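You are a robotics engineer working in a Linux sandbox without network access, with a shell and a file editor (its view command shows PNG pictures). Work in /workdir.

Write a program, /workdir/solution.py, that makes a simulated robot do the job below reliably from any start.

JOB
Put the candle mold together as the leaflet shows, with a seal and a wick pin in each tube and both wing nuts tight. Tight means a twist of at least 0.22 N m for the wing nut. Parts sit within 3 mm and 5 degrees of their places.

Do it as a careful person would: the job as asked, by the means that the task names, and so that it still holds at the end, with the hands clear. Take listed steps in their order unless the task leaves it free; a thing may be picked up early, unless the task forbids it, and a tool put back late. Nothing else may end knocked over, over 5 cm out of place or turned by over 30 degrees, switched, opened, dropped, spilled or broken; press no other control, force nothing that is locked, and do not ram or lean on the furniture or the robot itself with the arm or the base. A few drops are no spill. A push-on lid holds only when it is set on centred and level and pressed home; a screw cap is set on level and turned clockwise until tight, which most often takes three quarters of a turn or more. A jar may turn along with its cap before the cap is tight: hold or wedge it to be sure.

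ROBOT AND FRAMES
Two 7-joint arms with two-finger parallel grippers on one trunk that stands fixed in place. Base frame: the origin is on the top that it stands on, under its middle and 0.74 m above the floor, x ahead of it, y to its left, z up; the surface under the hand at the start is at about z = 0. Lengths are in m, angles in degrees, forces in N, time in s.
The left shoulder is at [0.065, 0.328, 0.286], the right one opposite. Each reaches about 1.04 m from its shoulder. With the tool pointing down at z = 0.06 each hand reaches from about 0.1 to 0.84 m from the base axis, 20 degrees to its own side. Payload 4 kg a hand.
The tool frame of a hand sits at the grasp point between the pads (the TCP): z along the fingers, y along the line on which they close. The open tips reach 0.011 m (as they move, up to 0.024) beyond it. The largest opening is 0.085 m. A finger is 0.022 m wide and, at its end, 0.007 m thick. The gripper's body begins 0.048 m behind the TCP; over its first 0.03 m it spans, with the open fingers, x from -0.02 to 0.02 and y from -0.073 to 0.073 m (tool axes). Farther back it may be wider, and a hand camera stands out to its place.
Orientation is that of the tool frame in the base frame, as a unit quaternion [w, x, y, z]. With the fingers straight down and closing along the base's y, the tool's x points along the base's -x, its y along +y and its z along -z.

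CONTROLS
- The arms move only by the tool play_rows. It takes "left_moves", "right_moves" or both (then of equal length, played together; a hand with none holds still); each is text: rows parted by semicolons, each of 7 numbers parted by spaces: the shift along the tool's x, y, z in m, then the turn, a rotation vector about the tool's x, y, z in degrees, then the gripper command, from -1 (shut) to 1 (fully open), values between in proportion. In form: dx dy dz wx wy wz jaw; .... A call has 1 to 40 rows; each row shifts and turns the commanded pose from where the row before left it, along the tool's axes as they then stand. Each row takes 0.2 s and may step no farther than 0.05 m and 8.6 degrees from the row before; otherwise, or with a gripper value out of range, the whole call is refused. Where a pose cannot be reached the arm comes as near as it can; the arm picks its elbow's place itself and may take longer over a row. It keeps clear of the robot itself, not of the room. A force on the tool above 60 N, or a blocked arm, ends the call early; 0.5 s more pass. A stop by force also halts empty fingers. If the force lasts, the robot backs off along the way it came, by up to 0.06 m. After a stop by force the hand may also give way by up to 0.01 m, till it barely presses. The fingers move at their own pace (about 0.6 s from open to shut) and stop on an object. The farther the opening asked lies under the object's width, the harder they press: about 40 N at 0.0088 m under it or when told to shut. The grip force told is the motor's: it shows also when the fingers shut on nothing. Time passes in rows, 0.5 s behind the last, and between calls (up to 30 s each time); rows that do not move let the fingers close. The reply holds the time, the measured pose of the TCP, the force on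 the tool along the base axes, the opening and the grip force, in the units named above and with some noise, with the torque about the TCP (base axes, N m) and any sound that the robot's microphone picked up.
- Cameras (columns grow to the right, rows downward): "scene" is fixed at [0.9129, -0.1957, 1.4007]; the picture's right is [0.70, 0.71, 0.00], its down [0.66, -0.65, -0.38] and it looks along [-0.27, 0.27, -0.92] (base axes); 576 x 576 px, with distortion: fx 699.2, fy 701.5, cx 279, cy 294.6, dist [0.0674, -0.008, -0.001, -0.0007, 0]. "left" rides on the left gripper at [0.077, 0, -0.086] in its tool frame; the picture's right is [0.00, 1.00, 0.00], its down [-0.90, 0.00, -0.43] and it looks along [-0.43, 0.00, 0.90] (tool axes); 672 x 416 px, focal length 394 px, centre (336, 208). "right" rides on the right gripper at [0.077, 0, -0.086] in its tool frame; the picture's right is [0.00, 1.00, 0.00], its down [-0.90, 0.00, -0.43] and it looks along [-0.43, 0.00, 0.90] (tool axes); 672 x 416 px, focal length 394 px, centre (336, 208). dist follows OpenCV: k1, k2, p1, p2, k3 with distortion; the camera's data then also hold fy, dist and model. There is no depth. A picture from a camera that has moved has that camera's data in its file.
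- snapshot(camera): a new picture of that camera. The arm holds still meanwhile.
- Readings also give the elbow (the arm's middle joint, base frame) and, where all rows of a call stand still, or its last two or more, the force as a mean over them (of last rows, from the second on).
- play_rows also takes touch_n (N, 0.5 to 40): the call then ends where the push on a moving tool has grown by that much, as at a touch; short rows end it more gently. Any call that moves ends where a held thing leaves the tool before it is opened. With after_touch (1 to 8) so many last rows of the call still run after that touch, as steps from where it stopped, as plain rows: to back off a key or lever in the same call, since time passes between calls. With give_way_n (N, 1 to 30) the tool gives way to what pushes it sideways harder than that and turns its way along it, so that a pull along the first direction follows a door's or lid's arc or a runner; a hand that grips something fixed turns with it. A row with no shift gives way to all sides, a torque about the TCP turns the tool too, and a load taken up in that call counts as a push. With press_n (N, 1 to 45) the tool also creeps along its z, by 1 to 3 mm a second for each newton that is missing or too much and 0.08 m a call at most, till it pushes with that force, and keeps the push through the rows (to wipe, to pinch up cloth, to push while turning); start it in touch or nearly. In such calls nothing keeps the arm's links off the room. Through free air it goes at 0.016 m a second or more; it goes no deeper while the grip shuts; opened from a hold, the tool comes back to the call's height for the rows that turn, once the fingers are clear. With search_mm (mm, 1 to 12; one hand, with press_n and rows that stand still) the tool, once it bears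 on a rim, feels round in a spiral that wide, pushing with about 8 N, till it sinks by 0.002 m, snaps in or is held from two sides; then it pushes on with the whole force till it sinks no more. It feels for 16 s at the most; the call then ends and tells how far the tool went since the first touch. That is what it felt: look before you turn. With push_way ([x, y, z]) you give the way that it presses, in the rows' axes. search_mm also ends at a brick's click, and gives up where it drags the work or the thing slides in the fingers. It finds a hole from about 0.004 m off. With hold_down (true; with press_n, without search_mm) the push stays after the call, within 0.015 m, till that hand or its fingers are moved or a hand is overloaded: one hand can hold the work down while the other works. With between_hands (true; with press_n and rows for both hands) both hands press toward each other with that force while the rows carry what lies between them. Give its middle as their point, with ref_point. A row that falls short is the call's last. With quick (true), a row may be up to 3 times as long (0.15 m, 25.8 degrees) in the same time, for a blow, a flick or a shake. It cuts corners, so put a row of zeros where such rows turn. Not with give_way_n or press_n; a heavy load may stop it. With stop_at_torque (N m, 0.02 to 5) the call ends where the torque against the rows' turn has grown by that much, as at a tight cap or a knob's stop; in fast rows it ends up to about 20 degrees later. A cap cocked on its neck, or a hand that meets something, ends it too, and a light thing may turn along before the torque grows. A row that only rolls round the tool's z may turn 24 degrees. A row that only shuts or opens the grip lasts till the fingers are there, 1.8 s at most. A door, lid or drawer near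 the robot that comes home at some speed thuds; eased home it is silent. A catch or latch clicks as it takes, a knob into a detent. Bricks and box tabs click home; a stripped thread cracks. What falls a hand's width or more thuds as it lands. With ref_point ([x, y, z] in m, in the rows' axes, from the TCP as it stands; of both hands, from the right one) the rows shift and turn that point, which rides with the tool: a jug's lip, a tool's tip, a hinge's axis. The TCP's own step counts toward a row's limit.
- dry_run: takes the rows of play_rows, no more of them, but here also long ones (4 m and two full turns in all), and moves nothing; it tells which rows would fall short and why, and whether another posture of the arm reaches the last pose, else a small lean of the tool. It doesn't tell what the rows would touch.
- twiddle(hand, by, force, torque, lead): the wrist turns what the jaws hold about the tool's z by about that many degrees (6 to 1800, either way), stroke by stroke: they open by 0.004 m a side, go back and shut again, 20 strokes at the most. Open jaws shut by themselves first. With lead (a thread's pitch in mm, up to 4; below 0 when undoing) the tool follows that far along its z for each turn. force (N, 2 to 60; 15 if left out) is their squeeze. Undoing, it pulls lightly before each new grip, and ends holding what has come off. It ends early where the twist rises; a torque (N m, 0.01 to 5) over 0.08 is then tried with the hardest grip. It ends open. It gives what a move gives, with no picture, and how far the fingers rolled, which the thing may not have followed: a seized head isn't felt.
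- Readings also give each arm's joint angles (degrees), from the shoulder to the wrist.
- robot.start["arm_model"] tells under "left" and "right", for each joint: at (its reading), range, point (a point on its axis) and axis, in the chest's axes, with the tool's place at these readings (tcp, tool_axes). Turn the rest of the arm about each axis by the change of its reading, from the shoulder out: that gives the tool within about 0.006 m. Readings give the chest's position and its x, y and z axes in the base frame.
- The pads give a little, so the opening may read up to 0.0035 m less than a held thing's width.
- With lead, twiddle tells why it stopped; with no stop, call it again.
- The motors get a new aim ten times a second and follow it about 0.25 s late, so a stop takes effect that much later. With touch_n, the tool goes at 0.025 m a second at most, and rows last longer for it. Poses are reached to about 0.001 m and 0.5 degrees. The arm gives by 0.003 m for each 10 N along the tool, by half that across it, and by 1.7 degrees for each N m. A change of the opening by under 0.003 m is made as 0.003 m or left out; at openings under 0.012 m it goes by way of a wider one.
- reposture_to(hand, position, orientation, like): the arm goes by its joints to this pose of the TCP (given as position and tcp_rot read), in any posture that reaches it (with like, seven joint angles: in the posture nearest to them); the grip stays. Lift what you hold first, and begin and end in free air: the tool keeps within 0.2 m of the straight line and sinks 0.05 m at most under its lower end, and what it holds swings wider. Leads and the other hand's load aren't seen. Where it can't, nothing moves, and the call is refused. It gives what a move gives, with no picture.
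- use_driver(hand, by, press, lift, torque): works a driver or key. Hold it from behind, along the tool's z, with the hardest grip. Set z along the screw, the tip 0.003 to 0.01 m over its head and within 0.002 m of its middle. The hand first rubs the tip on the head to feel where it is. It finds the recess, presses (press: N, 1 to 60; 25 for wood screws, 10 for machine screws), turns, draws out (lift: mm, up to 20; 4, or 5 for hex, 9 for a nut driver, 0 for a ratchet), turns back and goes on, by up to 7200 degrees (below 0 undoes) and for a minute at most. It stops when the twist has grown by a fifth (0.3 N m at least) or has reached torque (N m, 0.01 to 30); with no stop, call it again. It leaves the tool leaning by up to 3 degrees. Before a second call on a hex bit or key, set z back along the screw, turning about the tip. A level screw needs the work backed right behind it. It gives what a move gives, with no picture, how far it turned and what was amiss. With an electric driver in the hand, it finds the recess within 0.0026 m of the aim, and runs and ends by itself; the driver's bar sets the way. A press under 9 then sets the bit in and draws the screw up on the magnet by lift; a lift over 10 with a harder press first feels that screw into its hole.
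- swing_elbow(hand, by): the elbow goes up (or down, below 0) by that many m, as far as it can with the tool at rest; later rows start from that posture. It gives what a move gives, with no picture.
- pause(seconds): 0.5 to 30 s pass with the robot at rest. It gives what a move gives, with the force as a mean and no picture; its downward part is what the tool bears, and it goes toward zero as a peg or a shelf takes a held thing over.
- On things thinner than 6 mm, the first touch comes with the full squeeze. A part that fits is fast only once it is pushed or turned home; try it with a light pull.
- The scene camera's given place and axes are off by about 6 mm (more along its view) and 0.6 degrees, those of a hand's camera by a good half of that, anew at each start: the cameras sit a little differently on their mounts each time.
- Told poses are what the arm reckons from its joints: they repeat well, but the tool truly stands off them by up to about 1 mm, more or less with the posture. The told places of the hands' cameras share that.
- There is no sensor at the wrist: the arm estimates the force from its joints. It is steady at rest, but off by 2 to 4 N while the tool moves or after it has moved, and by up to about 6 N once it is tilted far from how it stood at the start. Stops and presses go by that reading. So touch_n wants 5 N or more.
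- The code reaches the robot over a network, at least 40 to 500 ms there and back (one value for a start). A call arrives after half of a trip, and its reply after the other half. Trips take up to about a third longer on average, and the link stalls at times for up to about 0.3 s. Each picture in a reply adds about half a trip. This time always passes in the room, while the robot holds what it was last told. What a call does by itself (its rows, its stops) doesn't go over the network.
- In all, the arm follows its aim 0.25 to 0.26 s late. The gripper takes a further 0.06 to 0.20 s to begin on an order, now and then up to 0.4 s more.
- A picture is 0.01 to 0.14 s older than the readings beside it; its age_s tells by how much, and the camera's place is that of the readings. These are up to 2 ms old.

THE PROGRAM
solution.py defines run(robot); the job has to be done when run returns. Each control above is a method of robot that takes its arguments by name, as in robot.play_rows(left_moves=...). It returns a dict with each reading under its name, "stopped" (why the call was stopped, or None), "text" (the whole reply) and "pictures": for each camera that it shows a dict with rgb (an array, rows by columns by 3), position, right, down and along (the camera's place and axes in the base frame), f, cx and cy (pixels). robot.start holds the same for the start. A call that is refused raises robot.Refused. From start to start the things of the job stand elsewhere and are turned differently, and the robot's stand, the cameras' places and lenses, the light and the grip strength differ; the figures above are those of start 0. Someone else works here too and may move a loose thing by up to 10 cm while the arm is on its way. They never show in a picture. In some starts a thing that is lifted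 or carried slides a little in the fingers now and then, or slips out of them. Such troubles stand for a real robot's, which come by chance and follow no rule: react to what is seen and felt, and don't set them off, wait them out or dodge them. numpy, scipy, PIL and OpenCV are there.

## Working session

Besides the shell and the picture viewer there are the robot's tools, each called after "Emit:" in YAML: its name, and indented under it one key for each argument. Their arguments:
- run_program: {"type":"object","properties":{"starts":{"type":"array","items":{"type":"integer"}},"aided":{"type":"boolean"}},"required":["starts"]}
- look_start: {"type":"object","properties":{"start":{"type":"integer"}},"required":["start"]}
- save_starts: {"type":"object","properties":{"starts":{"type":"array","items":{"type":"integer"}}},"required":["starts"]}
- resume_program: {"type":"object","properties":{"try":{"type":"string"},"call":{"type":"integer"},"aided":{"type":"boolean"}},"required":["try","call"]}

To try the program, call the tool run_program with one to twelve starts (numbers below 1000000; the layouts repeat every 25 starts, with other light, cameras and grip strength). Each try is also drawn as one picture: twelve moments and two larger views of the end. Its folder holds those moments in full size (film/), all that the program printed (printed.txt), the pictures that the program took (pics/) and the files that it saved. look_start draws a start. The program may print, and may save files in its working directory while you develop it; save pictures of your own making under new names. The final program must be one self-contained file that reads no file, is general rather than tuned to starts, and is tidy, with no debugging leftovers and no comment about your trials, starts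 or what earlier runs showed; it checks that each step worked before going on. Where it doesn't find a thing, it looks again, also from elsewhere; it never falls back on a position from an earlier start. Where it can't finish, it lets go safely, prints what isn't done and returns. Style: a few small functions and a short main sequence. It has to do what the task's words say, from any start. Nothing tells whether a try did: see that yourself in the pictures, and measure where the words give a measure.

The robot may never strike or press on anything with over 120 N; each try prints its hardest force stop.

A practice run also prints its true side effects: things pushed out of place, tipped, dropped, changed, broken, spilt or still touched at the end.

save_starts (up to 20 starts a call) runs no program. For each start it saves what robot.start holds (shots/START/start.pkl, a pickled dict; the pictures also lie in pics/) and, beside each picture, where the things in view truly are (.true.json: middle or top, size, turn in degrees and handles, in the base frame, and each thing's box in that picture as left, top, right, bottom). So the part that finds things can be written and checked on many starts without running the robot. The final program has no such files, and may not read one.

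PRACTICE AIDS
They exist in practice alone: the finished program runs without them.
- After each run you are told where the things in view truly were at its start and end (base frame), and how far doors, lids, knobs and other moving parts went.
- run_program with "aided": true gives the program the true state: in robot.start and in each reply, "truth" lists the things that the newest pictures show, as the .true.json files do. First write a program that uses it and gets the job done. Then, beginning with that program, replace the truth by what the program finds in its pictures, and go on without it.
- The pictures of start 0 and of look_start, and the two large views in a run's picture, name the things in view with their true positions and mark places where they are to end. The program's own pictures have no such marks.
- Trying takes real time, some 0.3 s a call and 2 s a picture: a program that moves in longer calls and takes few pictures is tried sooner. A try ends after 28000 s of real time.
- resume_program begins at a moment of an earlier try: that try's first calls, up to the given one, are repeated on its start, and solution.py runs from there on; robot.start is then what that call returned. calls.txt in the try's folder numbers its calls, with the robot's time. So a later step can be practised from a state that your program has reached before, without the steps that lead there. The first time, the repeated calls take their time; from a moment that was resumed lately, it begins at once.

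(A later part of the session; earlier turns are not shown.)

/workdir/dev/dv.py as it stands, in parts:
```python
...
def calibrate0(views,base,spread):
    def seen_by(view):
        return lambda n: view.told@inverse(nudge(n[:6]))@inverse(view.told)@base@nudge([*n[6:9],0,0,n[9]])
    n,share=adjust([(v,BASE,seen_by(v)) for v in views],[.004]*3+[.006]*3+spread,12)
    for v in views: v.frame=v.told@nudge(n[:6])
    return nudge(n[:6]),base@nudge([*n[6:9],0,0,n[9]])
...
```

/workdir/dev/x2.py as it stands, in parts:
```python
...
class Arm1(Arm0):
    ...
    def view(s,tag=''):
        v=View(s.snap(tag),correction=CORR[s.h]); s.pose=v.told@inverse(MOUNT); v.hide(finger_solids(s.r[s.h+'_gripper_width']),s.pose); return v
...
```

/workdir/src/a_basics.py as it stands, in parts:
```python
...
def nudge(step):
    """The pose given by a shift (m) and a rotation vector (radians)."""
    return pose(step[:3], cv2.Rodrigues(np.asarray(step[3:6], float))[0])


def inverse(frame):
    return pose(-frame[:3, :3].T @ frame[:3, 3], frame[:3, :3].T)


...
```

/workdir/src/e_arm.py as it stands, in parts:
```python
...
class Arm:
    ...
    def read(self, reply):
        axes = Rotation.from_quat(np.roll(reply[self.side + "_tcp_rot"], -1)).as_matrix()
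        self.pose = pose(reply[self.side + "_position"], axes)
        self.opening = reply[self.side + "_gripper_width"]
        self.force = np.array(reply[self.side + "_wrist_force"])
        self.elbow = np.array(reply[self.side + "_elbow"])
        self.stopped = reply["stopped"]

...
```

```bash
cd /workdir; cat dev/dv.py dev/fake.py tmp/a.py tmp/run1.py
```

```text
import sys,pickle,json,os,glob
sys.path.insert(0,'/workdir/dev')
def load_src(*names):
    g={'__name__':'sol'}
    import types; m=types.ModuleType('sol'); sys.modules['sol']=m
    for f in sorted(glob.glob('/workdir/src/*.py')):
        if not names or os.path.basename(f)[0] in names: exec(compile(open(f).read(),f,'exec'),m.__dict__)
    return m
sol=load_src(*os.environ.get('SRC','').split()); globals().update({k:v for k,v in sol.__dict__.items() if not k.startswith('__')})
np.set_printoptions(precision=4,suppress=True,linewidth=160)
def toolpose(r,h):
    w,x,y,z=r[h+'_tcp_rot']; return pose(r[h+'_position'],Rotation.from_quat([x,y,z,w]).as_matrix())
def shots(run,corr=None):
    out=[]
    for t,h,r,p,tr in pickle.load(open(f'/workdir/runs/{run}/shots.pkl','rb')):
        v=View(p,correction=np.eye(4) if not corr else corr[h]); v.tag=t; v.h=h; v.r=r; v.truth=tr; v.tool=toolpose(r,h)
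        v.hide(finger_solids(r[h+'_gripper_width']),v.tool); out.append(v)
    return out
def overlay(v,items,k=4,size=400,centre=None,mask=False):
    if centre is None: centre=v.pixels(carry(items[0][1],items[0][0].solids[0].mean(0)))
    if np.isscalar(size): size=(size,size)
    o=np.array(size)/2-np.array(centre)*k
    rgb=v.rgb.clip(0,255).astype(np.uint8).copy()
    if mask: rgb[v.hidden>0,2]=160
    im=cv2.warpAffine(rgb,np.float32([[k,0,o[0]],[0,k,o[1]]]),tuple(size),flags=cv2.INTER_CUBIC)
    for sh,F in items:
        P,n,outer=contour(v,sh,F)
        for u in v.pixels(carry(F,P))*k+o:
            cv2.circle(im,(int(u[0]*16),int(u[1]*16)),12 if k>1.5 else 6,(0,255,255),-1,cv2.LINE_AA,4)
    return im
def grid(ims,cols,f='/workdir/tmp/o.png'):
    h=max(i.shape[0] for i in ims); w=max(i.shape[1] for i in ims); rows=(len(ims)+cols-1)//cols
    W=np.zeros((rows*h,cols*w,3),np.uint8)
    for k,i in enumerate(ims): W[k//cols*h:k//cols*h+i.shape[0],k%cols*w:k%cols*w+i.shape[1]]=i
    cv2.imwrite(f,W[...,::-1])
def label(im,t): cv2.putText(im,t,(3,14),0,.45,(255,255,0),1,cv2.LINE_AA); return im
def rect(v,F,a,b,ra,rb,k=10,g=2,lab=2):
    s=np.arange(ra[0],ra[1],1/k); t=np.arange(rb[0],rb[1],1/k)
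    P=carry(F,MM*(s[None,:,None]*a+t[:,None,None]*b))
    im=cv2.remap(v.rgb.clip(0,255).astype(np.uint8),v.pixels(P).astype(np.float32),None,cv2.INTER_CUBIC); ov=im.copy()
    for q in range(-400,400,g):
        x=int(round((q-ra[0])*k)); y=int(round((q-rb[0])*k))
        cv2.line(ov,(x,0),(x,9999),(0,255,255),1); cv2.line(ov,(0,y),(9999,y),(0,255,255),1)
    im=cv2.addWeighted(im,.75,ov,.25,0)
    for q in range(-400,400,g*lab):
        x=int(round((q-ra[0])*k)); y=int(round((q-rb[0])*k))
        cv2.putText(im,str(q),(x+1,12),0,.4,(255,0,255),1); cv2.putText(im,str(q),(1,y-1),0,.4,(255,0,255),1)
    return im
def desc(F): return 'p %s tilt %.1f toward %.0f yaw %.1f'%(np.round(F[:3,3]*1000,1),angle_between(F[:3,2],Z),heading(F[:3,2]),heading(F[:3,0]))
def readlog(run):
    from PIL import Image
    d=glob.glob(f'/workdir/runs/{run}')[0]; out=[]
    with open(d+'/log.pkl','rb') as f:
        while True:
            try: out.append(pickle.load(f))
            except Exception: break
    files=sorted(glob.glob(d+'/pics/*.png'),key=lambda f:int(os.path.basename(f).split('_')[0])); k=0
    first=[f for f in files if os.path.basename(f).startswith('000_')]; rest=[f for f in files if f not in first]
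    for n,name,args,r in out:
        if not isinstance(r,dict): continue
        for cam,p in r['pictures'].items():
            if name=='start':
                f=d+f'/pics/000_{cam}.png'
                if not os.path.exists(f): continue
            else:
                while k<len(rest) and not rest[k].endswith(cam+'.png'): k+=1
                if k>=len(rest): continue
                f=rest[k]; k+=1
            p['rgb']=np.array(Image.open(f).convert('RGB')); p['file']=f
    return out
def alltruth(log):
    T=[]
    for n,name,args,r in log:
        tr=r.get('truth') if isinstance(r,dict) else None
        for t in (tr['things'] if isinstance(tr,dict) else tr or []):
            if not any(u['name']==t['name'] and np.linalg.norm(np.subtract(u['centre'],t['centre']))<.004 for u in T): T.append(t)
    return T
SURVEYS=['017_start%d'%s for s in (0,2,4,5,6,7,9,10,13,15,16,23)]
def survey(run):
    import types
    log=readlog(run); S=types.SimpleNamespace(log=log,truth=alltruth(log),views={'left':[],'right':[],'scene':[]})
    st=log[0][3]; S.arms={h:sol.Arm(types.SimpleNamespace(start=st),h) for h in ('left','right')}
    for n,name,args,r in log:
        if isinstance(r,dict) and 'left_position' in r: last=r
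        if name=='snapshot':
            h=args['camera']; p=r['pictures'][h]
            if h=='scene': v=View(p,white_balance(p))
            else:
                v=View(p,S.arms[h].tint); v.hide(finger_solids(last[h+'_gripper_width']),v.told@inverse(S.arms[h].mount))
            v.n=n; S.views[h].append(v)
    return S
def calibrate0(views,base,spread):
    def seen_by(view):
        return lambda n: view.told@inverse(nudge(n[:6]))@inverse(view.told)@base@nudge([*n[6:9],0,0,n[9]])
    n,share=adjust([(v,BASE,seen_by(v)) for v in views],[.004]*3+[.006]*3+spread,12)
    for v in views: v.frame=v.told@nudge(n[:6])
    return nudge(n[:6]),base@nudge([*n[6:9],0,0,n[9]])
def prepared(run):
    S=survey(run); sv=S.views['scene']
    sc,B=sweep(sv,BOARD_MARKS,pose([.5,.0,.009]),(.4,.5),.008,np.arange(0,360,3))[0]
    sl,L=sweep(sv,LEAFLET_MARKS,pose([*B[:2,3],0])@turn(Z,heading(sv[0].eye-B[:3,3])+90),(.45,.45),.007,np.arange(-110,111,3))[0]
    V=S.views['left'][:5]
    sc,B1=sweep(V,BOARD_MARKS,B,(.05,.05),.004,np.arange(-6,7))[0]
    C,S.B=calibrate0(V,B1,[.01,.01,.0005,.02]); S.L=S.B@inverse(B)@L; S.B0=B; S.B1=B1
    for v in S.views['left']: v.frame=v.told@C; v.hide(LEAFLET,S.L)
    S.V=S.views['left']
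    def floor(P):
        q=carry(inverse(S.B),P); return np.where((abs(q[...,0])<.4)&(abs(q[...,1]+.03)<.14),S.B[2,3],S.B[2,3]-.009)
    S.floor=floor
    return S
NAMES={SEAL:'rubber seal',PIN:'wick pin',TUBE:'mold tube',PAN:'pouring pan',WASHER:'fiber washer',NUT:'wing nut'}
"kinematic stand-in to catch python errors"
import sys,pickle,numpy as np
from scipy.spatial.transform import Rotation as R
class Fake:
    class Refused(Exception): pass
    def __init__(s,n):
        s.start=pickle.load(open(f'/workdir/shots/{n}/start.pkl','rb')); s.r=dict(s.start)
    def play_rows(s,**k):
        for h in ('left','right'):
            if h+'_moves' in k:
                p=np.array(s.r[h+'_position'],float); q=R.from_quat(np.roll(s.r[h+'_tcp_rot'],-1))
                rows=k[h+'_moves'].split(';'); assert len(rows)<=40
                for row in rows:
                    v=np.array(row.split(),float); assert np.linalg.norm(v[:3])<=.05 and (np.linalg.norm(v[3:6])<=8.6 or not v[3:5].any())
                    p=p+q.apply(v[:3]); q=q*R.from_rotvec(v[3:6],degrees=True)
                s.r=dict(s.r); s.r[h+'_position']=p; s.r[h+'_tcp_rot']=np.roll(q.as_quat(),1); s.r['time_s']+=.2*len(rows)+.8; s.r[h+'_elbow']=[0,0,1]
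        return s.r
    def reposture_to(s,hand,position,orientation,like):
        s.r=dict(s.r); s.r[hand+'_position']=position; s.r[hand+'_tcp_rot']=orientation; return s.r
    def snapshot(s,camera):
        p=dict(s.start['pictures'][camera])
        if camera!='scene':
            q0=R.from_quat(np.roll(s.start[camera+'_tcp_rot'],-1)); q=R.from_quat(np.roll(s.r[camera+'_tcp_rot'],-1))*q0.inv()
            p['position']=s.r[camera+'_position']+q.apply(np.array(p['position'])-s.start[camera+'_position'])
            for a in ('right','down','along'): p[a]=q.apply(p[a])
        return dict(s.r,pictures={camera:p})
if __name__=='__main__':
    import os,types; m=types.ModuleType('sol'); sys.modules['sol']=m; os.chdir('/workdir/tmp'); exec(compile(open('/workdir/solution.py').read(),'/workdir/solution.py','exec'),m.__dict__); m.run(Fake(int(sys.argv[1])))
import sys,time; sys.path.insert(0,'dev')
from dv import *
COUNT={SEAL:4,PIN:4,TUBE:4,PAN:1,WASHER:2,NUT:2}
from multiprocessing import Pool
def one(run):
    S=prepared(run); out=[run+' L '+desc(inverse(S.B)@S.L)]
    for v in S.V: v.hide(BASE.solids,S.B)
    for sh in NAMES:
        F=sightings(S.V,sh,S.B@pose([0,-.04,0]),(.54,.28),S.floor); acc=[]; txt=''
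        for share,f,score,tilt,lift,n in F:
            c=carry(f,sh.middle)
            if any(apart(c,a)<(0.2 if sh is PAN else 0.03) for a in acc): continue
            acc.append(c)
            u=min([u for u in S.truth if u['name']==NAMES[sh]],key=lambda u:np.linalg.norm(c-u['centre']))
            e=np.linalg.norm(c-u['centre'])*1000; dt=angle_between(f[:3,2],Z)-u['tilt']
            if e>8 and share<0.45: continue
            txt+=' %s%.2f/%.2f/%d'%('FALSE' if e>8 else '',share,score,n)+(' e%.0f'%e if 2.5<e<8 else '')+(' t%.0f(%d)'%(dt,u['tilt']) if e<8 and abs(dt)>4 else '')
        out.append('   %-8s'%sh.name+txt)
    return '\n'.join(out)
with Pool(2) as p:
    for t in p.map(one,sys.argv[1:] or SURVEYS): print(t)
def run(robot):
    robot=Spy(robot)
    arms=[Arm(robot,'left'),Arm(robot,'right')]
    for a in arms: a.unwind(); log(a.side,robot.last['time_s'],robot.last[a.side+'_joint angles'])
    p=robot.snapshot(camera='scene')['pictures']['scene']; v=View(p,white_balance(p))
    B,sc=sweep([v],BOARD_MARKS,pose([.5,.0,.009]),0.4,180,(25,25,37))
    L,sl=sweep([v],LEAFLET_MARKS,pose([*B[:2,3],0])@turn(Z,heading(v.eye-B[:3,3])+90),0.45,110,(29,29,23))
    log('B',desc(B),sc,'L',desc(inverse(B)@L),sl)
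    g=Ground([carry(B,s) for s in [BOARD,STOOLS]+FITTINGS]+[carry(L,s) for s in LEAFLET]+[MAST]+[lathe((55,0),(55,350),at=a.shoulder[:2]/MM) for a in arms])
    go=Arm.travel
    def travel(a,goal,ground):
        go(a,goal,ground); log(robot.n,robot.last['time_s'],a.side,np.round(a.polar(goal),2),'err',np.round(np.linalg.norm((a.pose-goal)[:3,3])*1000,1),np.round(np.linalg.norm(rotation_between(a.pose,goal)),1),'elbow %.3f'%(a.joints(a.pose)[1][2]-a.elbow[2]),robot.last[a.side+'_joint angles'])
    Arm.travel=travel
    for a in arms[::-1]:
        t=_time.process_time()
        a.tour(carry(B,[[0,0,0.012]]),5,0.32,g); log('calibration done',robot.n,_time.process_time()-t)
        if a.side=='left':
            a.tour(carry(B,patch((-470,470),(-250,160),10,9,4)),12,0.38,g); log('survey done',robot.n,_time.process_time()-t)
        a.travel(a.home(),g)
```

```bash
cd /workdir; cat dev/x1.py dev/x2.py; cat tmp/b.py; ls runs; ls runs/017_start0 runs/017_start0/pics | head -60
```

```text
import time, pickle
np.set_printoptions(precision=4,suppress=True,linewidth=160)
class Arm0:
    def __init__(s,robot,h,shots):
        s.robot=robot; s.h=h; s.shots=shots; s.jaw=1; s.take(robot.start); s.aim=s.pose.copy()
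        s.sh=np.array([0.06,0.33 if h=='left' else -0.33,0.286])
    def take(s,r):
        s.r=r; w,x,y,z=r[s.h+'_tcp_rot']; s.pose=pose(r[s.h+'_position'],Rotation.from_quat([x,y,z,w]).as_matrix())
    def show(s,tag=''):
        r=s.r;h=s.h
        print(tag,h,r['time_s'],r[h+'_position'],'err',np.round((s.pose-s.aim)[:3,3]*1000,1),np.round(rotation_between(s.aim,s.pose),1),'F',r[h+'_wrist_force'],'T',r[h+'_torque'],'w',r[h+'_gripper_width'],r[h+'_grasp_force'],'q',r[h+'_joint angles'],'e',r[h+'_elbow'],r['stopped'])
    def rows(s,poses,step=0.04):
        out=[];a=s.aim
        for b in poses:
            rv=rotation_between(a,b); d=b[:3,3]-a[:3,3]
            n=int(max(1,np.ceil(np.linalg.norm(d)/step),np.ceil(np.linalg.norm(rv)/8)))
            R=a[:3,:3]
            for i in range(n):
                out.append(' '.join('%.6f'%v for v in [*(R.T@d/n),*(rv/n),s.jaw])); R=R@Rotation.from_rotvec(rv/n,degrees=True).as_matrix()
            a=b
        return out
    def go(s,*poses,jaw=None,step=0.04,tag='go',extra=0,**k):
        if jaw is not None: s.jaw=jaw
        rows=s.rows(poses,step)+['0 0 0 0 0 0 %f'%s.jaw]*extra
        for i in range(0,len(rows),40):
            s.take(s.robot.play_rows(**{s.h+'_moves':';'.join(rows[i:i+40])},**k))
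            if s.r['stopped']: break
        s.aim=poses[-1].copy()
        if tag: s.show(tag)
        if s.r['stopped'] or 'press_n' in k or np.linalg.norm((s.pose-s.aim)[:3,3])>0.01: s.aim=s.pose.copy()
        return s.r
    def polar(s,T):
        d=T[:3,3]-s.sh; az=heading(d); L=turn(Z,-az)@pose(axes=T[:3,:3])
        sw=aligning(-Z,L[:3,2]); roll=heading((inverse(sw)@L)[:3,0])
        return np.array([np.hypot(d[0],d[1]),az,T[2,3],*Rotation.from_matrix(sw[:3,:3]).as_rotvec()[:2],roll])
    def unpolar(s,c):
        return pose([s.sh[0],s.sh[1],0])@turn(Z,c[1])@pose([c[0],0,c[2]])@nudge([0,0,0,c[3],c[4],0])@tool_pose([0,0,0],c[5])
    def travel(s,T,z=None,**k):
        a,b=s.aim,T
        pre=[];post=[]
        if z is not None:
            a=shifted(a,[0,0,max(0,z-a[2,3])]);b=shifted(b,[0,0,max(0,z-b[2,3])]);pre=[a];post=[T]
        ca,cb=s.polar(a),s.polar(b)
        n=int(max(1,np.linalg.norm((a-b)[:3,3])/0.035,abs(ca[5]-cb[5]+ca[1]-cb[1])/7,np.degrees(np.linalg.norm((ca-cb)[3:5]))/6))
        return s.go(*pre,*[s.unpolar(ca+(cb-ca)*(i+1)/n) for i in range(n)],*post,**k)
    def snap(s,tag=''):
        r=s.robot.snapshot(camera=s.h); s.shots.append((tag,s.h,s.r,r['pictures'][s.h],r.get('truth'))); return r['pictures'][s.h]
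    def look(s,pt,dist,side,lean,tag='',z=None):
        R=tool_pose([0,0,0],side,lean)
        s.travel(shifted(R,np.array(pt)-R[:3,:3]@(dist*np.array([-0.43,0,0.903])+[0.077,0,-0.086])),z); return s.snap(tag)
    def natural(s,T):
        c=s.polar(T); sg=-1 if s.h=='left' else 1
        like=[sg*c[1],20,0,80,0,80,sg*c[5]]
        x,y,z,w=Rotation.from_matrix(T[:3,:3]).as_quat()
        try:
            s.take(s.robot.reposture_to(hand=s.h,position=list(T[:3,3]),orientation=[w,x,y,z],like=like)); s.aim=T.copy(); s.show('repost')
        except s.robot.Refused as e: print('refused',e)
CORR={'left': np.array([[ 0.999998, -0.00097 ,  0.001659, -0.001649],[ 0.000975,  0.999996, -0.002548,  0.001282],[-0.001656,  0.002549,  0.999995,  0.003052],[0,0,0,1]]), 'right': np.array([[ 0.999989, -0.001989, -0.004303, -0.004131],[ 0.002003,  0.999993,  0.003239,  0.00103 ],[ 0.004297, -0.003247,  0.999985, -0.006085],[0,0,0,1]])}
B0=pose([.5108,.1921,.009])@turn(Z,52.25)
def desc(F): return 'p %s tilt %.1f toward %.0f yaw %.1f'%(np.round(F[:3,3]*1000,1),angle_between(F[:3,2],Z),heading(F[:3,2]),heading(F[:3,0]))
def jaw(w): return 2*w/0.085-1
class Arm1(Arm0):
    def go(s,*p,**k):
        s.aim=s.pose.copy(); k.setdefault('extra',1); return Arm0.go(s,*p,**k)
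    def travel(s,*p,**k):
        s.aim=s.pose.copy(); return Arm0.travel(s,*p,**k)
    def view(s,tag=''):
        v=View(s.snap(tag),correction=CORR[s.h]); s.pose=v.told@inverse(MOUNT); v.hide(finger_solids(s.r[s.h+'_gripper_width']),s.pose); return v
    def still(s,n=1,tag='still',**k):
        s.take(s.robot.play_rows(**{s.h+'_moves':';'.join(['0 0 0 0 0 0 %f'%s.jaw]*n)},**k)); s.show(tag); return s.r
    def grip(s,j):
        s.jaw=j; return s.still(1,'grip')
    def pick(s,shape,guess,side,h,w,opening,hover=0.19,lift=0.19,tilt=(0,0,0)):
        s.jaw=jaw(opening)
        s.travel(tool_pose([*guess[:2,3],hover],side),0.21)
        F,sh=locate([s.view('pre')],shape,guess,(5,5,0.3),tilt,8); print('found',shape.name,desc(F),sh)
        T=tool_pose(carry(F,[0,0,h+tip_reach(w)]),side)
        s.go(shifted(T,[0,0,0.03])); s.go(T,step=0.01); s.grip(-1)
        rel=inverse(s.pose)@F
        s.go(shifted(s.pose,[0,0,0.04]),step=0.01); s.go(shifted(s.pose,[0,0,lift-s.pose[2,3]]))
        return s.inhand(shape,rel)
    def inhand(s,shape,rel):
        F,sh=locate([s.view('held')],shape,s.pose@rel,(2,1,2),(0.3,3,0.3),6,axes=s.pose); print('held',sh,desc(rel),'->',desc(inverse(s.pose)@F)); return inverse(s.pose)@F
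    def base(s,shape,rel):
        v=s.view('target'); v.hide(shape.solids+shape.trim,s.pose@rel)
        B,sh=locate([v],BASE,B0,(2,2,0.2),(0,0,0.3),5); print('base',desc(B),sh); return B
def finish(shots): pickle.dump(shots,open('shots.pkl','wb'))
def truth(A,near,r=0.03):
    t=A.shots[-1][4]
    for t in (t['things'] if isinstance(t,dict) else t or []):
        if apart(t['centre'],near)<r: print('    TRUE',t['name'],t['centre'],t['yaw'],t['tilt'],t['foot_top_z'])
def put(A,target,rel,side,over,down=0.004):
    T=tool_pose([0,0,0],side); T=aligning((T@rel)[:3,2],Z)@T; T=shifted(T,target-(T@rel)[:3,3]); print('T',desc(T))
    for o in over: A.go(shifted(T,[0,0,o]),step=0.02)
    A.view('over')
    A.go(shifted(T,[0,0,-down]),step=0.005,touch_n=5); print(A.r['text'].split('\n')[-1]); return T
MOUNT=pose([0.0765,0,-0.0856])@turn(Y,-25.4)@turn(Z,90)
def roll(A,deg,sink=0,step=20,tag='roll',**k):
    n=int(np.ceil(abs(deg)/step))
    A.take(A.robot.play_rows(**{A.h+'_moves':';'.join(['0 0 %f 0 0 %f %f'%(sink/n,deg/n,A.jaw)]*n+['0 0 0 0 0 0 %f'%A.jaw])},**k)); A.show(tag)
    print('   ',[l for l in A.r['text'].split('\n') if not l.startswith(('left','right_','chest','time'))])
import sys,time; sys.path.insert(0,'dev')
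from dv import *
for run in sys.argv[1:]:
    S=prepared(run); print(run,[ (r['pictures']['left']['f'],r['pictures']['left'].get('dist')) for n,nm,a,r in S.log[:1]])
    T=[(SEAL,pose(np.array(u['centre'])-SEAL.middle)) for u in S.truth if u['name']=='rubber seal' and u['tilt']<2]+[(BASE,S.B)]
    ages={n:r['pictures'][a['camera']]['age_s'] for n,nm,a,r in S.log if nm=='snapshot'}
    for v in S.V:
        txt=''
        for sh,F in T:
            c=carry(F,sh.middle)
            if v.shows(v.pixels(c)):
                G,s=locate([v],sh,F,(4,4,0),(0,0,0),6); txt+=' | %s %s at %s %.2f'%(sh.name[:4],np.round(v.pixels(carry(G,sh.middle))-v.pixels(c),1),np.round(v.pixels(c)).astype(int),s)
        print(v.n,ages[v.n],txt)
003_start4
004_start0
005_start0
006_start0
007_start0
008_start0
009_start0
010_start0
011_start0
012_start0
013_start0
014_start0
015_start0
016_start25
016_start31
017_start0
017_start10
017_start13
017_start15
017_start16
017_start2
017_start23
017_start4
017_start5
017_start6
017_start7
017_start9
runs/017_start0:
calls.txt
dev.txt
film
film.png
log.pkl
pics
printed.txt
solution.py

runs/017_start0/pics:
000_left.json
000_left.png
000_right.json
000_right.png
000_scene.json
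000_scene.png
007_scene.json
007_scene.png
010_right.json
010_right.png
012_right.json
012_right.png
014_right.json
014_right.png
017_right.json
017_right.png
019_right.json
019_right.png
023_left.json
023_left.png
026_left.json
026_left.png
028_left.json
028_left.png
032_left.json
032_left.png
035_left.json
035_left.png
037_left.json
037_left.png
039_left.json
039_left.png
042_left.json
042_left.png
044_left.json
044_left.png
046_left.json
046_left.png
049_left.json
049_left.png
051_left.json
051_left.png
054_left.json
054_left.png
056_left.json
056_left.png
058_left.json
058_left.png
061_left.json
```

View /workdir/start0/pics/000_scene.png

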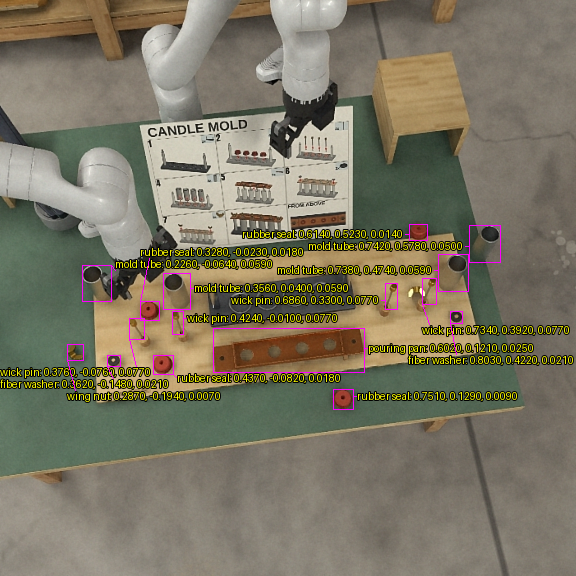

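```bash
cd /workdir; python tmp/b.py 017_start9 017_start15 017_start0 2>&1 | cut -c1-260
```

```text
017_start9 [(394.5, None)]
18 0.136  | base [-0.1 -0.3] at [345 198] 0.86
20 0.127  | base [ 0.5 -0. ] at [344 199] 0.97
22 0.122  | base [-0.1 -0.1] at [341 219] 0.87
24 0.108  | base [-0.3 -0. ] at [331 220] 0.96
27 0.128  | base [0.1 0.3] at [318 198] 0.86
29 0.123  | seal [-1.6 -0.6] at [ 72 269] 0.97 | base [-0.8  1.1] at [401 248] 0.91
31 0.129  | seal [-1.9  0.8] at [303 410] 0.82 | seal [-2.3  0.1] at [188 373] 0.93 | base [-1.2  2.2] at [571 312] 0.78
33 0.132  | base [-0.8  0.3] at [422 278] 0.94
35 0.121  | seal [-1.9 -1.2] at [158 244] 0.98 | seal [-0.8 -1.7] at [216 112] 0.98
37 0.106  | seal [-0.3 -0.2] at [363 241] 0.97 | seal [-0.5  0.3] at [495 259] 1.00
39 0.114  | base [-1.  -0.1] at [375 283] 0.82
41 0.12  | seal [-1.3 -3. ] at [ 85 243] 1.00 | base [-1.7  0.2] at [436 350] 0.84
43 0.136  | seal [-0.2 -2. ] at [171 229] 0.91
45 0.132  | seal [-0.6 -1.5] at [216 221] 0.92 | seal [ 0.9 -0.5] at [282 179] 0.93
47 0.114  | seal [ 0.2 -2.5] at [ 92 142] 0.88 | seal [ 0.5 -4.4] at [ 8 73] 0.97 | base [1.  0.8] at [464 109] 0.97
49 0.124  | seal [-0.7  2.1] at [626 241] 0.97 | seal [-2.   2.3] at [615 304] 1.00 | base [ 1.7 -0.6] at [339  46] 0.92
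51 0.122  | seal [0.5 1.3] at [432 136] 0.91 | seal [-1.1  0.6] at [387 209] 0.97
017_start15 [(394.5, None)]
18 0.04  | base [0.  0.1] at [341 193] 0.86
20 0.044  | base [-0.2  0. ] at [337 199] 0.91
23 0.022  | base [ 0. -0.] at [331 203] 0.81
25 0.049  | base [-0.1 -0.2] at [333 206] 0.90
27 0.023  | base [0.2 0.1] at [348 202] 0.90
29 0.04  | base [ 0.5 -0.3] at [352 211] 0.90
31 0.029  | base [ 0.8 -0.4] at [361 279] 0.89
33 0.027  | seal [-0.7 -2.2] at [543 179] 0.98
35 0.039  | seal [-0.1 -0.7] at [363 213] 0.95
37 0.039  | seal [-0.1  1.3] at [189 126] 0.92
39 0.027  | base [-0.4 -0.8] at [434 182] 0.85
41 0.032  | seal [ 1.  -3.1] at [619 312] 0.61 | seal [ 0.2 -2.9] at [649 252] 0.94 | base [0.8 0.7] at [249 282] 0.73
43 0.034  | seal [ 1.1 -1.4] at [375 316] 0.88 | seal [ 0.2 -1.1] at [386 257] 1.00
45 0.05  | seal [-0.8 -2. ] at [462 117] 0.88 | seal [-2.  -1.3] at [466  33] 0.99
47 0.04  | base [-0.9  0.7] at [235  77] 0.84
49 0.053  | seal [1.8 1. ] at [198 237] 0.89 | seal [ 0.9 -0.1] at [277 244] 0.99
51 0.046 
017_start0 [(394.5, None)]
18 0.032  | seal [-1.8 -1.2] at [621 323] 0.99 | base [-0.2 -0. ] at [355 208] 0.89
20 0.047  | seal [-1.7 -0.5] at [661 355] 0.82 | base [0.2 0.1] at [356 212] 0.93
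22 0.038  | base [0.1 0.1] at [340 186] 0.84
25 0.053  | base [-0.1 -0.1] at [333 188] 0.93
27 0.04  | base [ 0.1 -0.1] at [325 216] 0.91
29 0.05  | seal [-0.6 -0.9] at [ 36 349] 0.04 | seal [-1.1 -1.6] at [420 367] 0.96 | base [-0.4 -0.1] at [250 260] 0.95
31 0.026  | base [-0.4 -0.4] at [ 81 325] 0.74
33 0.026  | seal [-1.4 -0.4] at [472 208] 0.98 | base [-0.7  0.3] at [254 299] 0.89
35 0.047 
37 0.04 
39 0.052  | seal [-2.3  0.1] at [631 293] 0.99 | seal [-0.3  0.5] at [305  77] 1.00 | base [-0.4 -0.5] at [319 315] 0.91
41 0.051  | base [-0.5 -0.2] at [357  78] 0.92
43 0.047  | seal [-0.8  0.7] at [429  76] 0.92 | seal [-0.9 -0.1] at [450 206] 0.98 | base [-0.5 -0.2] at [156 198] 0.94
45 0.023  | seal [-0.3  0.2] at [319  95] 1.00 | base [-0.7 -0.3] at [ 36 173] 0.92
47 0.039  | seal [ 0.6 -0.1] at [177 218] 0.99 | seal [-0.2 -0.3] at [294 266] 0.99
49 0.043  | seal [-0.1 -0.2] at [350 308] 0.99
51 0.027  | seal [-1.4  0.4] at [642 141] 0.99 | seal [-1.5 -0.4] at [646 254] 0.86 | seal [0.6 0. ] at [213  83] 0.96 | base [-0.1  0.3] at [368 285] 0.81
```

```bash
cd /workdir; python - <<'E'
import re
s=open('dev/dv.py').read()
s=s.replace("""    S.V=S.views['left']
""","""    S.V=S.views['left']
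    C,S.B=calibrate0(S.V,S.B,[.01,.01,.0005,.02]); S.C=C
""")
open('dev/dv.py','w').write(s)
E
python tmp/b.py 017_start9 017_start15 2>&1 | cut -c1-260; time python tmp/a.py
```

```text
017_start9 [(394.5, None)]
18 0.136  | base [-4.6 -1.3] at [350 199] 0.84
20 0.127  | base [-4.  -0.9] at [349 200] 0.91
22 0.122  | base [-4.6 -0.8] at [345 219] 0.83
24 0.108  | base [-4.6 -0.7] at [336 221] 0.91
27 0.128  | base [-4.7 -0.2] at [323 199] 0.84
29 0.123  | seal [-4.   3.7] at [ 74 264] 0.98 | base [-3.  0.] at [403 249] 0.86
31 0.129  | seal [-0.9  2.4] at [302 408] 0.81
33 0.132  | base [-2.2 -1. ] at [423 279] 0.93
35 0.121  | seal [-4.7  1.7] at [161 241] 0.99 | seal [-5.9  0. ] at [221 111] 0.98
37 0.106  | seal [-3.  -0.7] at [366 241] 0.97 | seal [-1.6 -2.1] at [496 262] 1.00
39 0.114  | base [-2.4 -0.4] at [376 283] 0.83
41 0.12  | seal [-4.3  1.1] at [ 88 239] 0.99 | base [-1.4 -0.2] at [436 351] 0.88
43 0.136  | seal [-3.6  0.6] at [174 227] 0.92
45 0.132  | seal [-4.1  0.3] at [220 219] 0.91 | seal [-3.5 -0. ] at [286 179] 0.94
47 0.114  | seal [-5.4  1. ] at [ 97 139] 0.88 | seal [-6.2  0.5] at [14 68] 0.96 | base [-3.7 -1.9] at [468 112] 0.94
49 0.124  | seal [-1.2 -2.6] at [627 245] 0.97 | seal [-1.1 -1.6] at [614 308] 0.99 | base [-5.1 -2.1] at [346  47] 0.92
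51 0.122  | seal [-4.3 -1.1] at [437 139] 0.91 | seal [-4.4 -0.5] at [390 210] 0.96
017_start15 [(394.5, None)]
18 0.04  | base [ 3.8 -3.2] at [338 196] 0.76
20 0.044  | base [ 3.7 -3.3] at [333 202] 0.87
23 0.022  | base [ 3.7 -3.2] at [328 207] 0.81
25 0.049  | base [ 3.4 -3.5] at [330 209] 0.77
27 0.023  | base [ 3.7 -2.9] at [344 205] 0.79
29 0.04  | base [ 2.7 -2.8] at [349 214] 0.80
31 0.029  | base [ 1.9 -2.9] at [360 281] 0.87
33 0.027  | seal [-0.4 -2.1] at [542 179] 0.98
35 0.039  | seal [ 2.  -3.1] at [360 216] 0.90
37 0.039  | seal [ 3.4 -3.1] at [186 130] 0.94
39 0.027  | base [ 1.9 -2.5] at [431 184] 0.74
41 0.032  | seal [-2.  -3.3] at [622 312] 0.63 | seal [-1.8 -2.5] at [652 252] 0.94 | base [ 1.8 -3.1] at [248 286] 0.71
43 0.034  | seal [ 1.  -3.9] at [375 319] 0.88 | seal [ 1.3 -3.4] at [385 259] 1.00
45 0.05  | seal [ 1.4 -2.7] at [460 118] 0.85 | seal [ 1.5 -1.5] at [462  33] 0.98
47 0.04  | base [ 3.5 -3.1] at [231  81] 0.82
49 0.053  | seal [ 3.6 -3.3] at [196 242] 0.89 | seal [ 2.6 -3.5] at [275 247] 0.98
51 0.046 
017_start0 L p [-19.3 236.9  -9.5] tilt 0.0 toward 0 yaw 1.0
   seal     0.86/0.70/5 e3 0.82/0.71/5 0.79/0.58/5 t4(0) 0.78/0.63/3 t-5(19)
   wick pin FALSE0.99/0.49/1 0.94/0.46/1 e3 0.87/0.58/2 0.70/0.61/2 e4
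   tube     1.00/0.27/1 0.93/0.41/3 e3 0.76/0.27/5 e3 0.65/0.36/5 e3
   pan      0.57/0.65/5
   washer   0.80/0.46/3 e3 0.62/0.42/5
   wing nut 0.90/0.67/2 e5 FALSE0.70/0.72/5
017_start2 L p [-86.2 237.8  -8.5] tilt 0.0 toward 0 yaw -0.4
   seal     0.82/0.67/2 t171(0) 0.74/0.73/4 e4 t177(0) 0.67/0.63/5 e4 0.49/0.67/5 t170(0)
   wick pin 0.56/0.58/4 e4 0.54/0.62/3 e4 0.51/0.53/3 e5 0.34/0.31/1
   tube     0.60/0.30/4 e4 0.60/0.34/2 e5 0.51/0.31/5 e6 0.48/0.20/5 e3
   pan      0.59/0.55/5 e4
   washer   0.60/0.46/5 e5 0.45/0.38/5 e5 t5(0)
   wing nut 0.61/0.72/5 e5 FALSE0.58/0.60/2
017_start4 L p [-35.9 228.1  -8.9] tilt 0.0 toward 0 yaw -3.0
   seal     0.79/0.67/2 e6 0.70/0.74/5 e7 0.68/0.74/4 e6 t5(0)
   wick pin 0.75/0.60/3 e8 FALSE0.58/0.45/2 FALSE0.57/0.55/2 FALSE0.51/0.37/2 0.48/0.41/2 e6 t5(1)
   tube     0.75/0.67/3 e7 0.61/0.40/2 t5(0) 0.44/0.41/4
   pan      0.29/0.65/5 e5
   washer   0.54/0.47/4 e5 t7(0)
   wing nut 0.60/0.66/4 e6 t4(87)
017_start5 L p [  3.6 236.8  -9.1] tilt 0.0 toward 0 yaw -0.8
   seal     0.69/0.67/5 t5(0) 0.66/0.70/5 e3 0.60/0.71/5 e3 0.60/0.42/4 e3 t-7(18)
   wick pin 0.98/0.49/1 e5 0.97/0.63/2 e4 0.59/0.60/2 e7 0.52/0.60/2 e6
   tube     0.70/0.35/4 0.56/0.29/2 0.36/0.60/4
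   pan      0.50/0.64/5 e3
   washer   0.69/0.52/4 e3 t4(0) 0.44/0.41/3 e3
   wing nut 0.55/0.63/4 e3 0.55/0.68/5 e3 t-4(114)
017_start6 L p [ 25.5 239.7  -9.4] tilt 0.0 toward 0 yaw 2.7
   seal     0.56/0.62/5 e8 0.48/0.69/5 e7 0.45/0.56/5 e8 t174(0) 0.38/0.58/5 e7 t170(0)
   wick pin 0.55/0.52/2 0.37/0.60/3 e7
   tube     0.39/0.52/3 e7 0.33/0.27/5 e3 0.33/0.24/4 e7
   pan      0.35/0.58/5 e8
   washer   FALSE0.48/0.41/4
   wing nut 0.42/0.44/4 e5
017_start7 L p [-36.  235.   -8.8] tilt 0.0 toward 0 yaw 0.1
   seal     0.82/0.70/4 e5 0.81/0.69/5 e5 0.74/0.72/5 e5 0.61/0.69/4 e3
   wick pin 0.64/0.57/3 e6 FALSE0.60/0.64/4 0.58/0.57/3 e4 FALSE0.49/0.29/3 FALSE0.48/0.28/3 0.46/0.50/4 FALSE0.45/0.24/2
   tube     0.75/0.44/3 e4 0.57/0.27/3 e5 0.45/0.37/4 e5
   pan      0.62/0.71/5 e3
   washer   0.65/0.49/5 e7 t5(0) 0.55/0.44/4 t6(0)
   wing nut 0.77/0.67/3 t-6(98) 0.73/0.54/2 e3
017_start9 L p [ 21.9 238.   -9.1] tilt 0.0 toward 0 yaw -0.3
   seal     0.68/0.63/2 e6 0.59/0.62/5 e3 t178(0) 0.55/0.53/3 e6 t169(0) 0.40/0.55/4 e3 t175(0)
   wick pin FALSE0.59/0.37/1 FALSE0.52/0.59/3 0.50/0.47/2 e5 0.43/0.46/2 e7
   tube     0.56/0.21/3 e4 0.52/0.34/5 0.52/0.37/2 e5 0.51/0.47/4 e5
   pan      0.27/0.61/5 e5 t5(0)
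   washer   0.47/0.45/5 e5 t4(0) 0.40/0.46/4 e5 t5(0)
   wing nut 0.47/0.68/4 e5 t-9(114)
017_start10 L p [ -2.5 251.   -9.2] tilt 0.0 toward 0 yaw 1.7
   seal     0.68/0.63/3 e7 0.67/0.53/3 e8 0.61/0.60/4 e6 0.49/0.48/4 e8 t156(16)
   wick pin FALSE0.89/0.47/2 FALSE0.57/0.27/2 FALSE0.46/0.22/4 0.43/0.47/3 e5
   tube     FALSE0.55/0.29/3 0.51/0.26/4 e5 0.43/0.24/3 e6 0.43/0.20/5 e5
   pan      0.42/0.65/5 t-20(22)
   washer   FALSE0.61/0.50/5 FALSE0.50/0.51/5
   wing nut 0.63/0.62/4 e5 0.54/0.52/5 e7
017_start13 L p [ 38.5 253.8  -9. ] tilt 0.0 toward 0 yaw -2.2
   seal     0.62/0.62/5 e3 t167(0) 0.60/0.68/5 e4 0.56/0.67/5 e4 0.55/0.61/3 e3 t179(0)
   wick pin 0.76/0.58/2 e4 0.74/0.46/1 e5 0.57/0.62/4 e6 0.55/0.57/2 e4 FALSE0.49/0.24/3
   tube     0.63/0.34/5 e3 0.59/0.28/2 0.58/0.33/4 0.55/0.20/4 e3
   pan      0.41/0.66/5 t7(0)
   washer   0.61/0.47/4 e3 0.50/0.47/4 e3
   wing nut FALSE0.67/0.60/5 0.48/0.64/4 e3
017_start15 L p [-26.9 237.9  -9.2] tilt 0.0 toward 0 yaw -1.3
   seal     0.91/0.73/3 e6 0.85/0.71/4 e6 0.65/0.70/4 e4 0.55/0.65/5 e5 t5(0)
   wick pin 0.97/0.44/1 t4(1) 0.67/0.41/1 e5 0.44/0.53/3 0.39/0.46/3 e3
   tube     0.56/0.57/1 e7 0.54/0.23/4 e5 0.52/0.24/5 e5 0.46/0.23/5 e5
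   pan      0.40/0.55/5 e3
   washer   0.67/0.51/5 e8 0.53/0.46/3 e7 t7(0)
   wing nut FALSE0.86/0.70/3 0.56/0.65/3 e3 t-9(114)
017_start16 L p [-29.1 229.1  -9.1] tilt 0.0 toward 0 yaw -2.8
   seal     0.71/0.68/4 e4 0.70/0.67/5 e3 0.67/0.65/4 e3 t5(0) 0.45/0.48/5 e7 t170(0)
   wick pin 0.89/0.58/2 0.79/0.66/4 e7 0.57/0.53/2 0.57/0.53/3 e5 t5(1) FALSE0.48/0.29/3
   tube     0.66/0.44/3 e3 0.58/0.22/3 0.57/0.45/5 0.51/0.46/5
   pan      0.46/0.62/5 e3
   washer   0.64/0.46/4 e4 0.44/0.42/5 e3 t5(0)
   wing nut 0.71/0.71/3 e4
017_start23 L p [ 38.5 244.6  -8.8] tilt 0.0 toward 0 yaw -4.2
   seal     0.95/0.66/2 e7 0.70/0.67/5 e6 0.67/0.60/5 e7 0.42/0.52/3 e5 t146(26)
   wick pin 0.83/0.51/1 e7 0.64/0.60/3 e7 FALSE0.55/0.43/5 FALSE0.55/0.41/1
   tube     0.69/0.31/3 e8 0.59/0.31/4 e6 FALSE0.56/0.42/1
   pan      0.34/0.52/5 e5 t-15(17)
   washer   0.54/0.35/4 e7
   wing nut 0.59/0.62/3 e8 t-4(91) 0.45/0.50/3 e7
real	0m42.157s
user	1m20.996s
sys	0m1.347s
```

```bash
cd /workdir; python - <<'E'
s=open('dev/dv.py').read()
s=s.replace("return lambda n: view.told@inverse(nudge(n[:6]))@inverse(view.told)@base","return lambda n: view.frame@inverse(nudge(n[:6]))@inverse(view.frame)@base")
s=s.replace("for v in views: v.frame=v.told@nudge(n[:6])","for v in views: v.frame=v.frame@nudge(n[:6])")
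open('dev/dv.py','w').write(s)
E
python tmp/b.py 017_start9 017_start15 2>&1 | cut -c1-260; time python tmp/a.py
```

```text
017_start9 [(394.5, None)]
18 0.136  | base [-0.2 -0.3] at [345 198] 0.86
20 0.127  | base [0.4 0.1] at [345 199] 0.97
22 0.122  | base [-0.1 -0.1] at [341 219] 0.87
24 0.108  | base [-0.3  0. ] at [332 220] 0.96
27 0.128  | base [0.1 0.4] at [318 198] 0.84
29 0.123  | seal [-0.4  2.1] at [ 71 266] 0.97 | base [-0.1  0.6] at [400 248] 0.91
31 0.129  | seal [0.3 1.7] at [301 409] 0.82
33 0.132  | base [ 0.2 -0.2] at [421 278] 0.94
35 0.121  | seal [-1.2  0.8] at [158 242] 0.98 | seal [-1.4 -0.1] at [216 111] 0.98
37 0.106  | seal [ 0.1 -0.2] at [363 241] 0.97 | seal [ 0.3 -0.8] at [494 261] 1.00
39 0.114  | base [-0.  -0.1] at [374 283] 0.83
41 0.12  | seal [-0.4 -0.4] at [ 85 241] 1.00 | base [ 0.  -0.1] at [435 350] 0.87
43 0.136  | seal [ 0.3 -0.2] at [170 227] 0.92
45 0.132  | seal [-0.2 -0.2] at [216 220] 0.92 | seal [0.7 0.2] at [282 178] 0.93
47 0.114  | seal [0.1 0.2] at [ 92 139] 0.88 | seal [ 0.1 -0.7] at [ 8 69] 0.97 | base [ 0.  -0.1] at [465 110] 0.97
49 0.124  | seal [ 0.3 -0.4] at [625 243] 0.97 | seal [-0.3  0.2] at [613 306] 1.00 | base [ 0.1 -0.5] at [340  45] 0.91
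51 0.122  | seal [-0.2  0.5] at [433 137] 0.91 | seal [-1.   0.4] at [387 209] 0.97
017_start15 [(394.5, None)]
18 0.04  | base [0.2 0.1] at [341 193] 0.86
20 0.044  | base [-0.1  0.1] at [337 198] 0.91
23 0.022  | base [ 0.  -0.1] at [331 203] 0.81
25 0.049  | base [-0.1 -0.3] at [333 206] 0.89
27 0.023  | base [0.2 0.1] at [348 202] 0.90
29 0.04  | base [ 0.2 -0.1] at [352 211] 0.90
31 0.029  | base [-0.1 -0. ] at [362 278] 0.89
33 0.027  | seal [-1.  -0.4] at [543 177] 0.98
35 0.039  | seal [-0.3 -0.3] at [363 213] 0.95
37 0.039  | seal [0.1 0.1] at [189 127] 0.94
39 0.027  | base [-0.4  0. ] at [434 181] 0.85
41 0.032  | seal [-0.6 -0.9] at [621 309] 0.62 | seal [-1.  -0.4] at [651 249] 0.94 | base [-0.1  0.2] at [250 283] 0.73
43 0.034  | seal [-0.1 -0.9] at [376 316] 0.88 | seal [-0.5 -0.5] at [387 256] 1.00
45 0.05  | seal [-0.4 -0.9] at [462 116] 0.89 | seal [-0.9 -0.1] at [465  32] 0.99
47 0.04  | base [-0.2 -0.1] at [234  78] 0.84
49 0.053  | seal [1.  0.1] at [199 238] 0.88 | seal [ 0.2 -0.4] at [277 244] 0.98
51 0.046 
017_start0 L p [-19.3 236.9  -9.5] tilt 0.0 toward 0 yaw 1.0
   seal     0.97/0.75/5 0.97/0.72/4 0.93/0.61/5 0.82/0.65/3 t-8(19)
   wick pin FALSE0.96/0.49/1 0.92/0.46/1 0.88/0.58/2 0.74/0.58/2 FALSE0.49/0.27/2
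   tube     1.00/0.26/1 e3 0.92/0.44/3 0.89/0.36/4 0.89/0.33/5
   pan      0.88/0.68/5
   washer   0.84/0.46/5 0.81/0.50/3
   wing nut 0.91/0.69/2 FALSE0.84/0.71/5
017_start2 L p [-86.2 237.8  -8.5] tilt 0.0 toward 0 yaw -0.4
   seal     0.99/0.72/5 0.99/0.76/5 0.96/0.68/2 0.91/0.71/5
   wick pin 0.97/0.65/4 0.86/0.60/3 0.86/0.57/2 FALSE0.46/0.26/2 0.30/0.36/1 e7
   tube     0.90/0.42/2 0.87/0.33/4 0.82/0.41/4 0.77/0.25/5
   pan      0.85/0.64/5
   washer   0.89/0.49/3 0.89/0.57/5
   wing nut 0.84/0.80/5 FALSE0.79/0.64/2
017_start4 L p [-35.9 228.1  -8.9] tilt 0.0 toward 0 yaw -3.0
   seal     0.98/0.76/4 0.97/0.77/5 0.95/0.70/2 0.86/0.59/5
   wick pin 0.97/0.59/2 e5 0.97/0.63/3 0.94/0.61/2 0.79/0.60/2
   tube     0.90/0.66/3 0.84/0.44/4 0.72/0.49/2
   pan      0.83/0.69/5
   washer   0.86/0.43/5 0.80/0.53/4 t4(0)
   wing nut FALSE0.78/0.62/5 0.74/0.77/5
017_start5 L p [  3.6 236.8  -9.1] tilt 0.0 toward 0 yaw -0.8
   seal     0.98/0.71/4 0.98/0.75/5 0.97/0.74/5 0.78/0.51/4
   wick pin 0.99/0.51/1 0.96/0.62/2 0.89/0.59/2 0.88/0.57/2
   tube     0.84/0.29/2 0.83/0.22/3 0.79/0.37/4 0.71/0.63/4
   pan      0.86/0.69/5
   washer   0.82/0.57/4 t4(0) 0.79/0.47/3
   wing nut 0.85/0.64/5 0.72/0.66/4
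017_start6 L p [ 25.5 239.7  -9.4] tilt 0.0 toward 0 yaw 2.7
   seal     0.98/0.75/5 0.98/0.77/5 0.96/0.72/5 0.90/0.74/5
   wick pin 0.93/0.61/2 0.83/0.46/1 e4 0.82/0.60/3 0.79/0.55/3 FALSE0.46/0.27/5
   tube     0.87/0.34/5 0.83/0.35/4 0.81/0.51/4 0.40/0.60/2 e3
   pan      0.87/0.71/5
   washer   0.86/0.55/4 0.80/0.52/5
   wing nut FALSE0.78/0.67/4 0.69/0.58/4
017_start7 L p [-36.  235.   -8.8] tilt 0.0 toward 0 yaw 0.1
   seal     0.99/0.67/5 0.99/0.69/4 0.97/0.69/4 0.94/0.70/5
   wick pin 0.88/0.68/4 0.87/0.63/3 0.86/0.55/4 0.86/0.65/4 FALSE0.54/0.29/3 FALSE0.51/0.27/3
   tube     0.86/0.50/4 0.84/0.39/4 0.80/0.25/5 0.72/0.31/3
   pan      0.84/0.71/5
   washer   0.84/0.56/5 0.74/0.49/4
   wing nut 0.84/0.70/3 0.76/0.59/2
017_start9 L p [ 21.9 238.   -9.1] tilt 0.0 toward 0 yaw -0.3
   seal     0.95/0.66/5 0.95/0.56/4 0.95/0.65/2 0.92/0.68/5
   wick pin 0.88/0.54/2 0.80/0.56/2 e6 t4(1) 0.67/0.60/2 e6 FALSE0.48/0.37/1 FALSE0.46/0.26/5
   tube     0.85/0.41/2 0.77/0.54/5 0.73/0.24/3 0.68/0.38/4
   pan      0.80/0.69/5
   washer   0.79/0.56/5 0.73/0.53/4
   wing nut FALSE0.74/0.65/5 0.71/0.73/4
017_start10 L p [ -2.5 251.   -9.2] tilt 0.0 toward 0 yaw 1.7
   seal     0.96/0.65/4 0.96/0.62/3 0.87/0.64/4 0.75/0.55/3
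   wick pin 0.95/0.62/3 0.87/0.48/2 0.82/0.56/2 0.66/0.49/2 FALSE0.46/0.33/5
   tube     0.88/0.35/5 0.87/0.39/4 0.85/0.30/3 0.75/0.48/3
   pan      0.67/0.67/5
   washer   0.83/0.57/5 t4(0) 0.81/0.54/5
   wing nut 0.92/0.75/5 0.77/0.72/4
017_start13 L p [ 38.5 253.8  -9. ] tilt 0.0 toward 0 yaw -2.2
   seal     0.99/0.73/5 0.99/0.68/5 0.99/0.69/5 0.97/0.56/3
   wick pin 0.98/0.58/2 0.92/0.60/2 0.84/0.66/4 0.71/0.43/1 e3 FALSE0.55/0.26/3
   tube     0.86/0.33/5 0.85/0.32/2 0.80/0.26/5 0.79/0.37/5
   pan      0.87/0.70/5
   washer   0.90/0.55/4 0.86/0.56/4
   wing nut 0.81/0.72/4 FALSE0.74/0.63/5
017_start15 L p [-26.9 237.9  -9.2] tilt 0.0 toward 0 yaw -1.3
   seal     0.99/0.72/4 0.96/0.75/3 0.95/0.65/4 0.82/0.66/5
   wick pin 0.97/0.44/1 e4 FALSE0.93/0.39/1 0.88/0.67/4 0.84/0.57/3 FALSE0.55/0.25/3 FALSE0.51/0.28/4 FALSE0.49/0.29/3
   tube     0.90/0.30/4 0.82/0.32/5 0.82/0.34/5 0.53/0.59/2
   pan      0.87/0.57/5
   washer   0.87/0.54/3 0.82/0.55/5
   wing nut FALSE0.89/0.74/3 0.86/0.72/3 t-6(114)
017_start16 L p [-29.1 229.1  -9.1] tilt 0.0 toward 0 yaw -2.8
   seal     0.99/0.71/4 0.98/0.73/5 0.95/0.70/4 0.82/0.68/5
   wick pin 0.91/0.62/2 0.89/0.68/4 0.89/0.58/2 0.85/0.60/3 FALSE0.49/0.29/3
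   tube     0.85/0.21/3 0.85/0.49/3 0.81/0.50/5 0.75/0.48/5
   pan      0.84/0.65/5
   washer   0.85/0.54/4 0.84/0.50/5
   wing nut 0.93/0.73/3 FALSE0.90/0.70/5
017_start23 L p [ 38.5 244.6  -8.8] tilt 0.0 toward 0 yaw -4.2
   seal     1.00/0.72/4 0.97/0.67/2 0.94/0.72/5 0.71/0.64/4
   wick pin 0.93/0.57/5 0.93/0.64/3 0.84/0.53/1 0.82/0.57/4 e3 FALSE0.55/0.25/2 FALSE0.54/0.39/1
   tube     0.88/0.34/3 0.86/0.32/4 0.85/0.33/4 0.76/0.28/4 FALSE0.55/0.42/1
   pan      0.40/0.53/5 e3 t-10(17)
   washer   0.88/0.54/4 0.69/0.38/4
   wing nut 0.83/0.71/3 0.77/0.60/2
real	0m40.333s
user	1m18.508s
sys	0m1.425s
```

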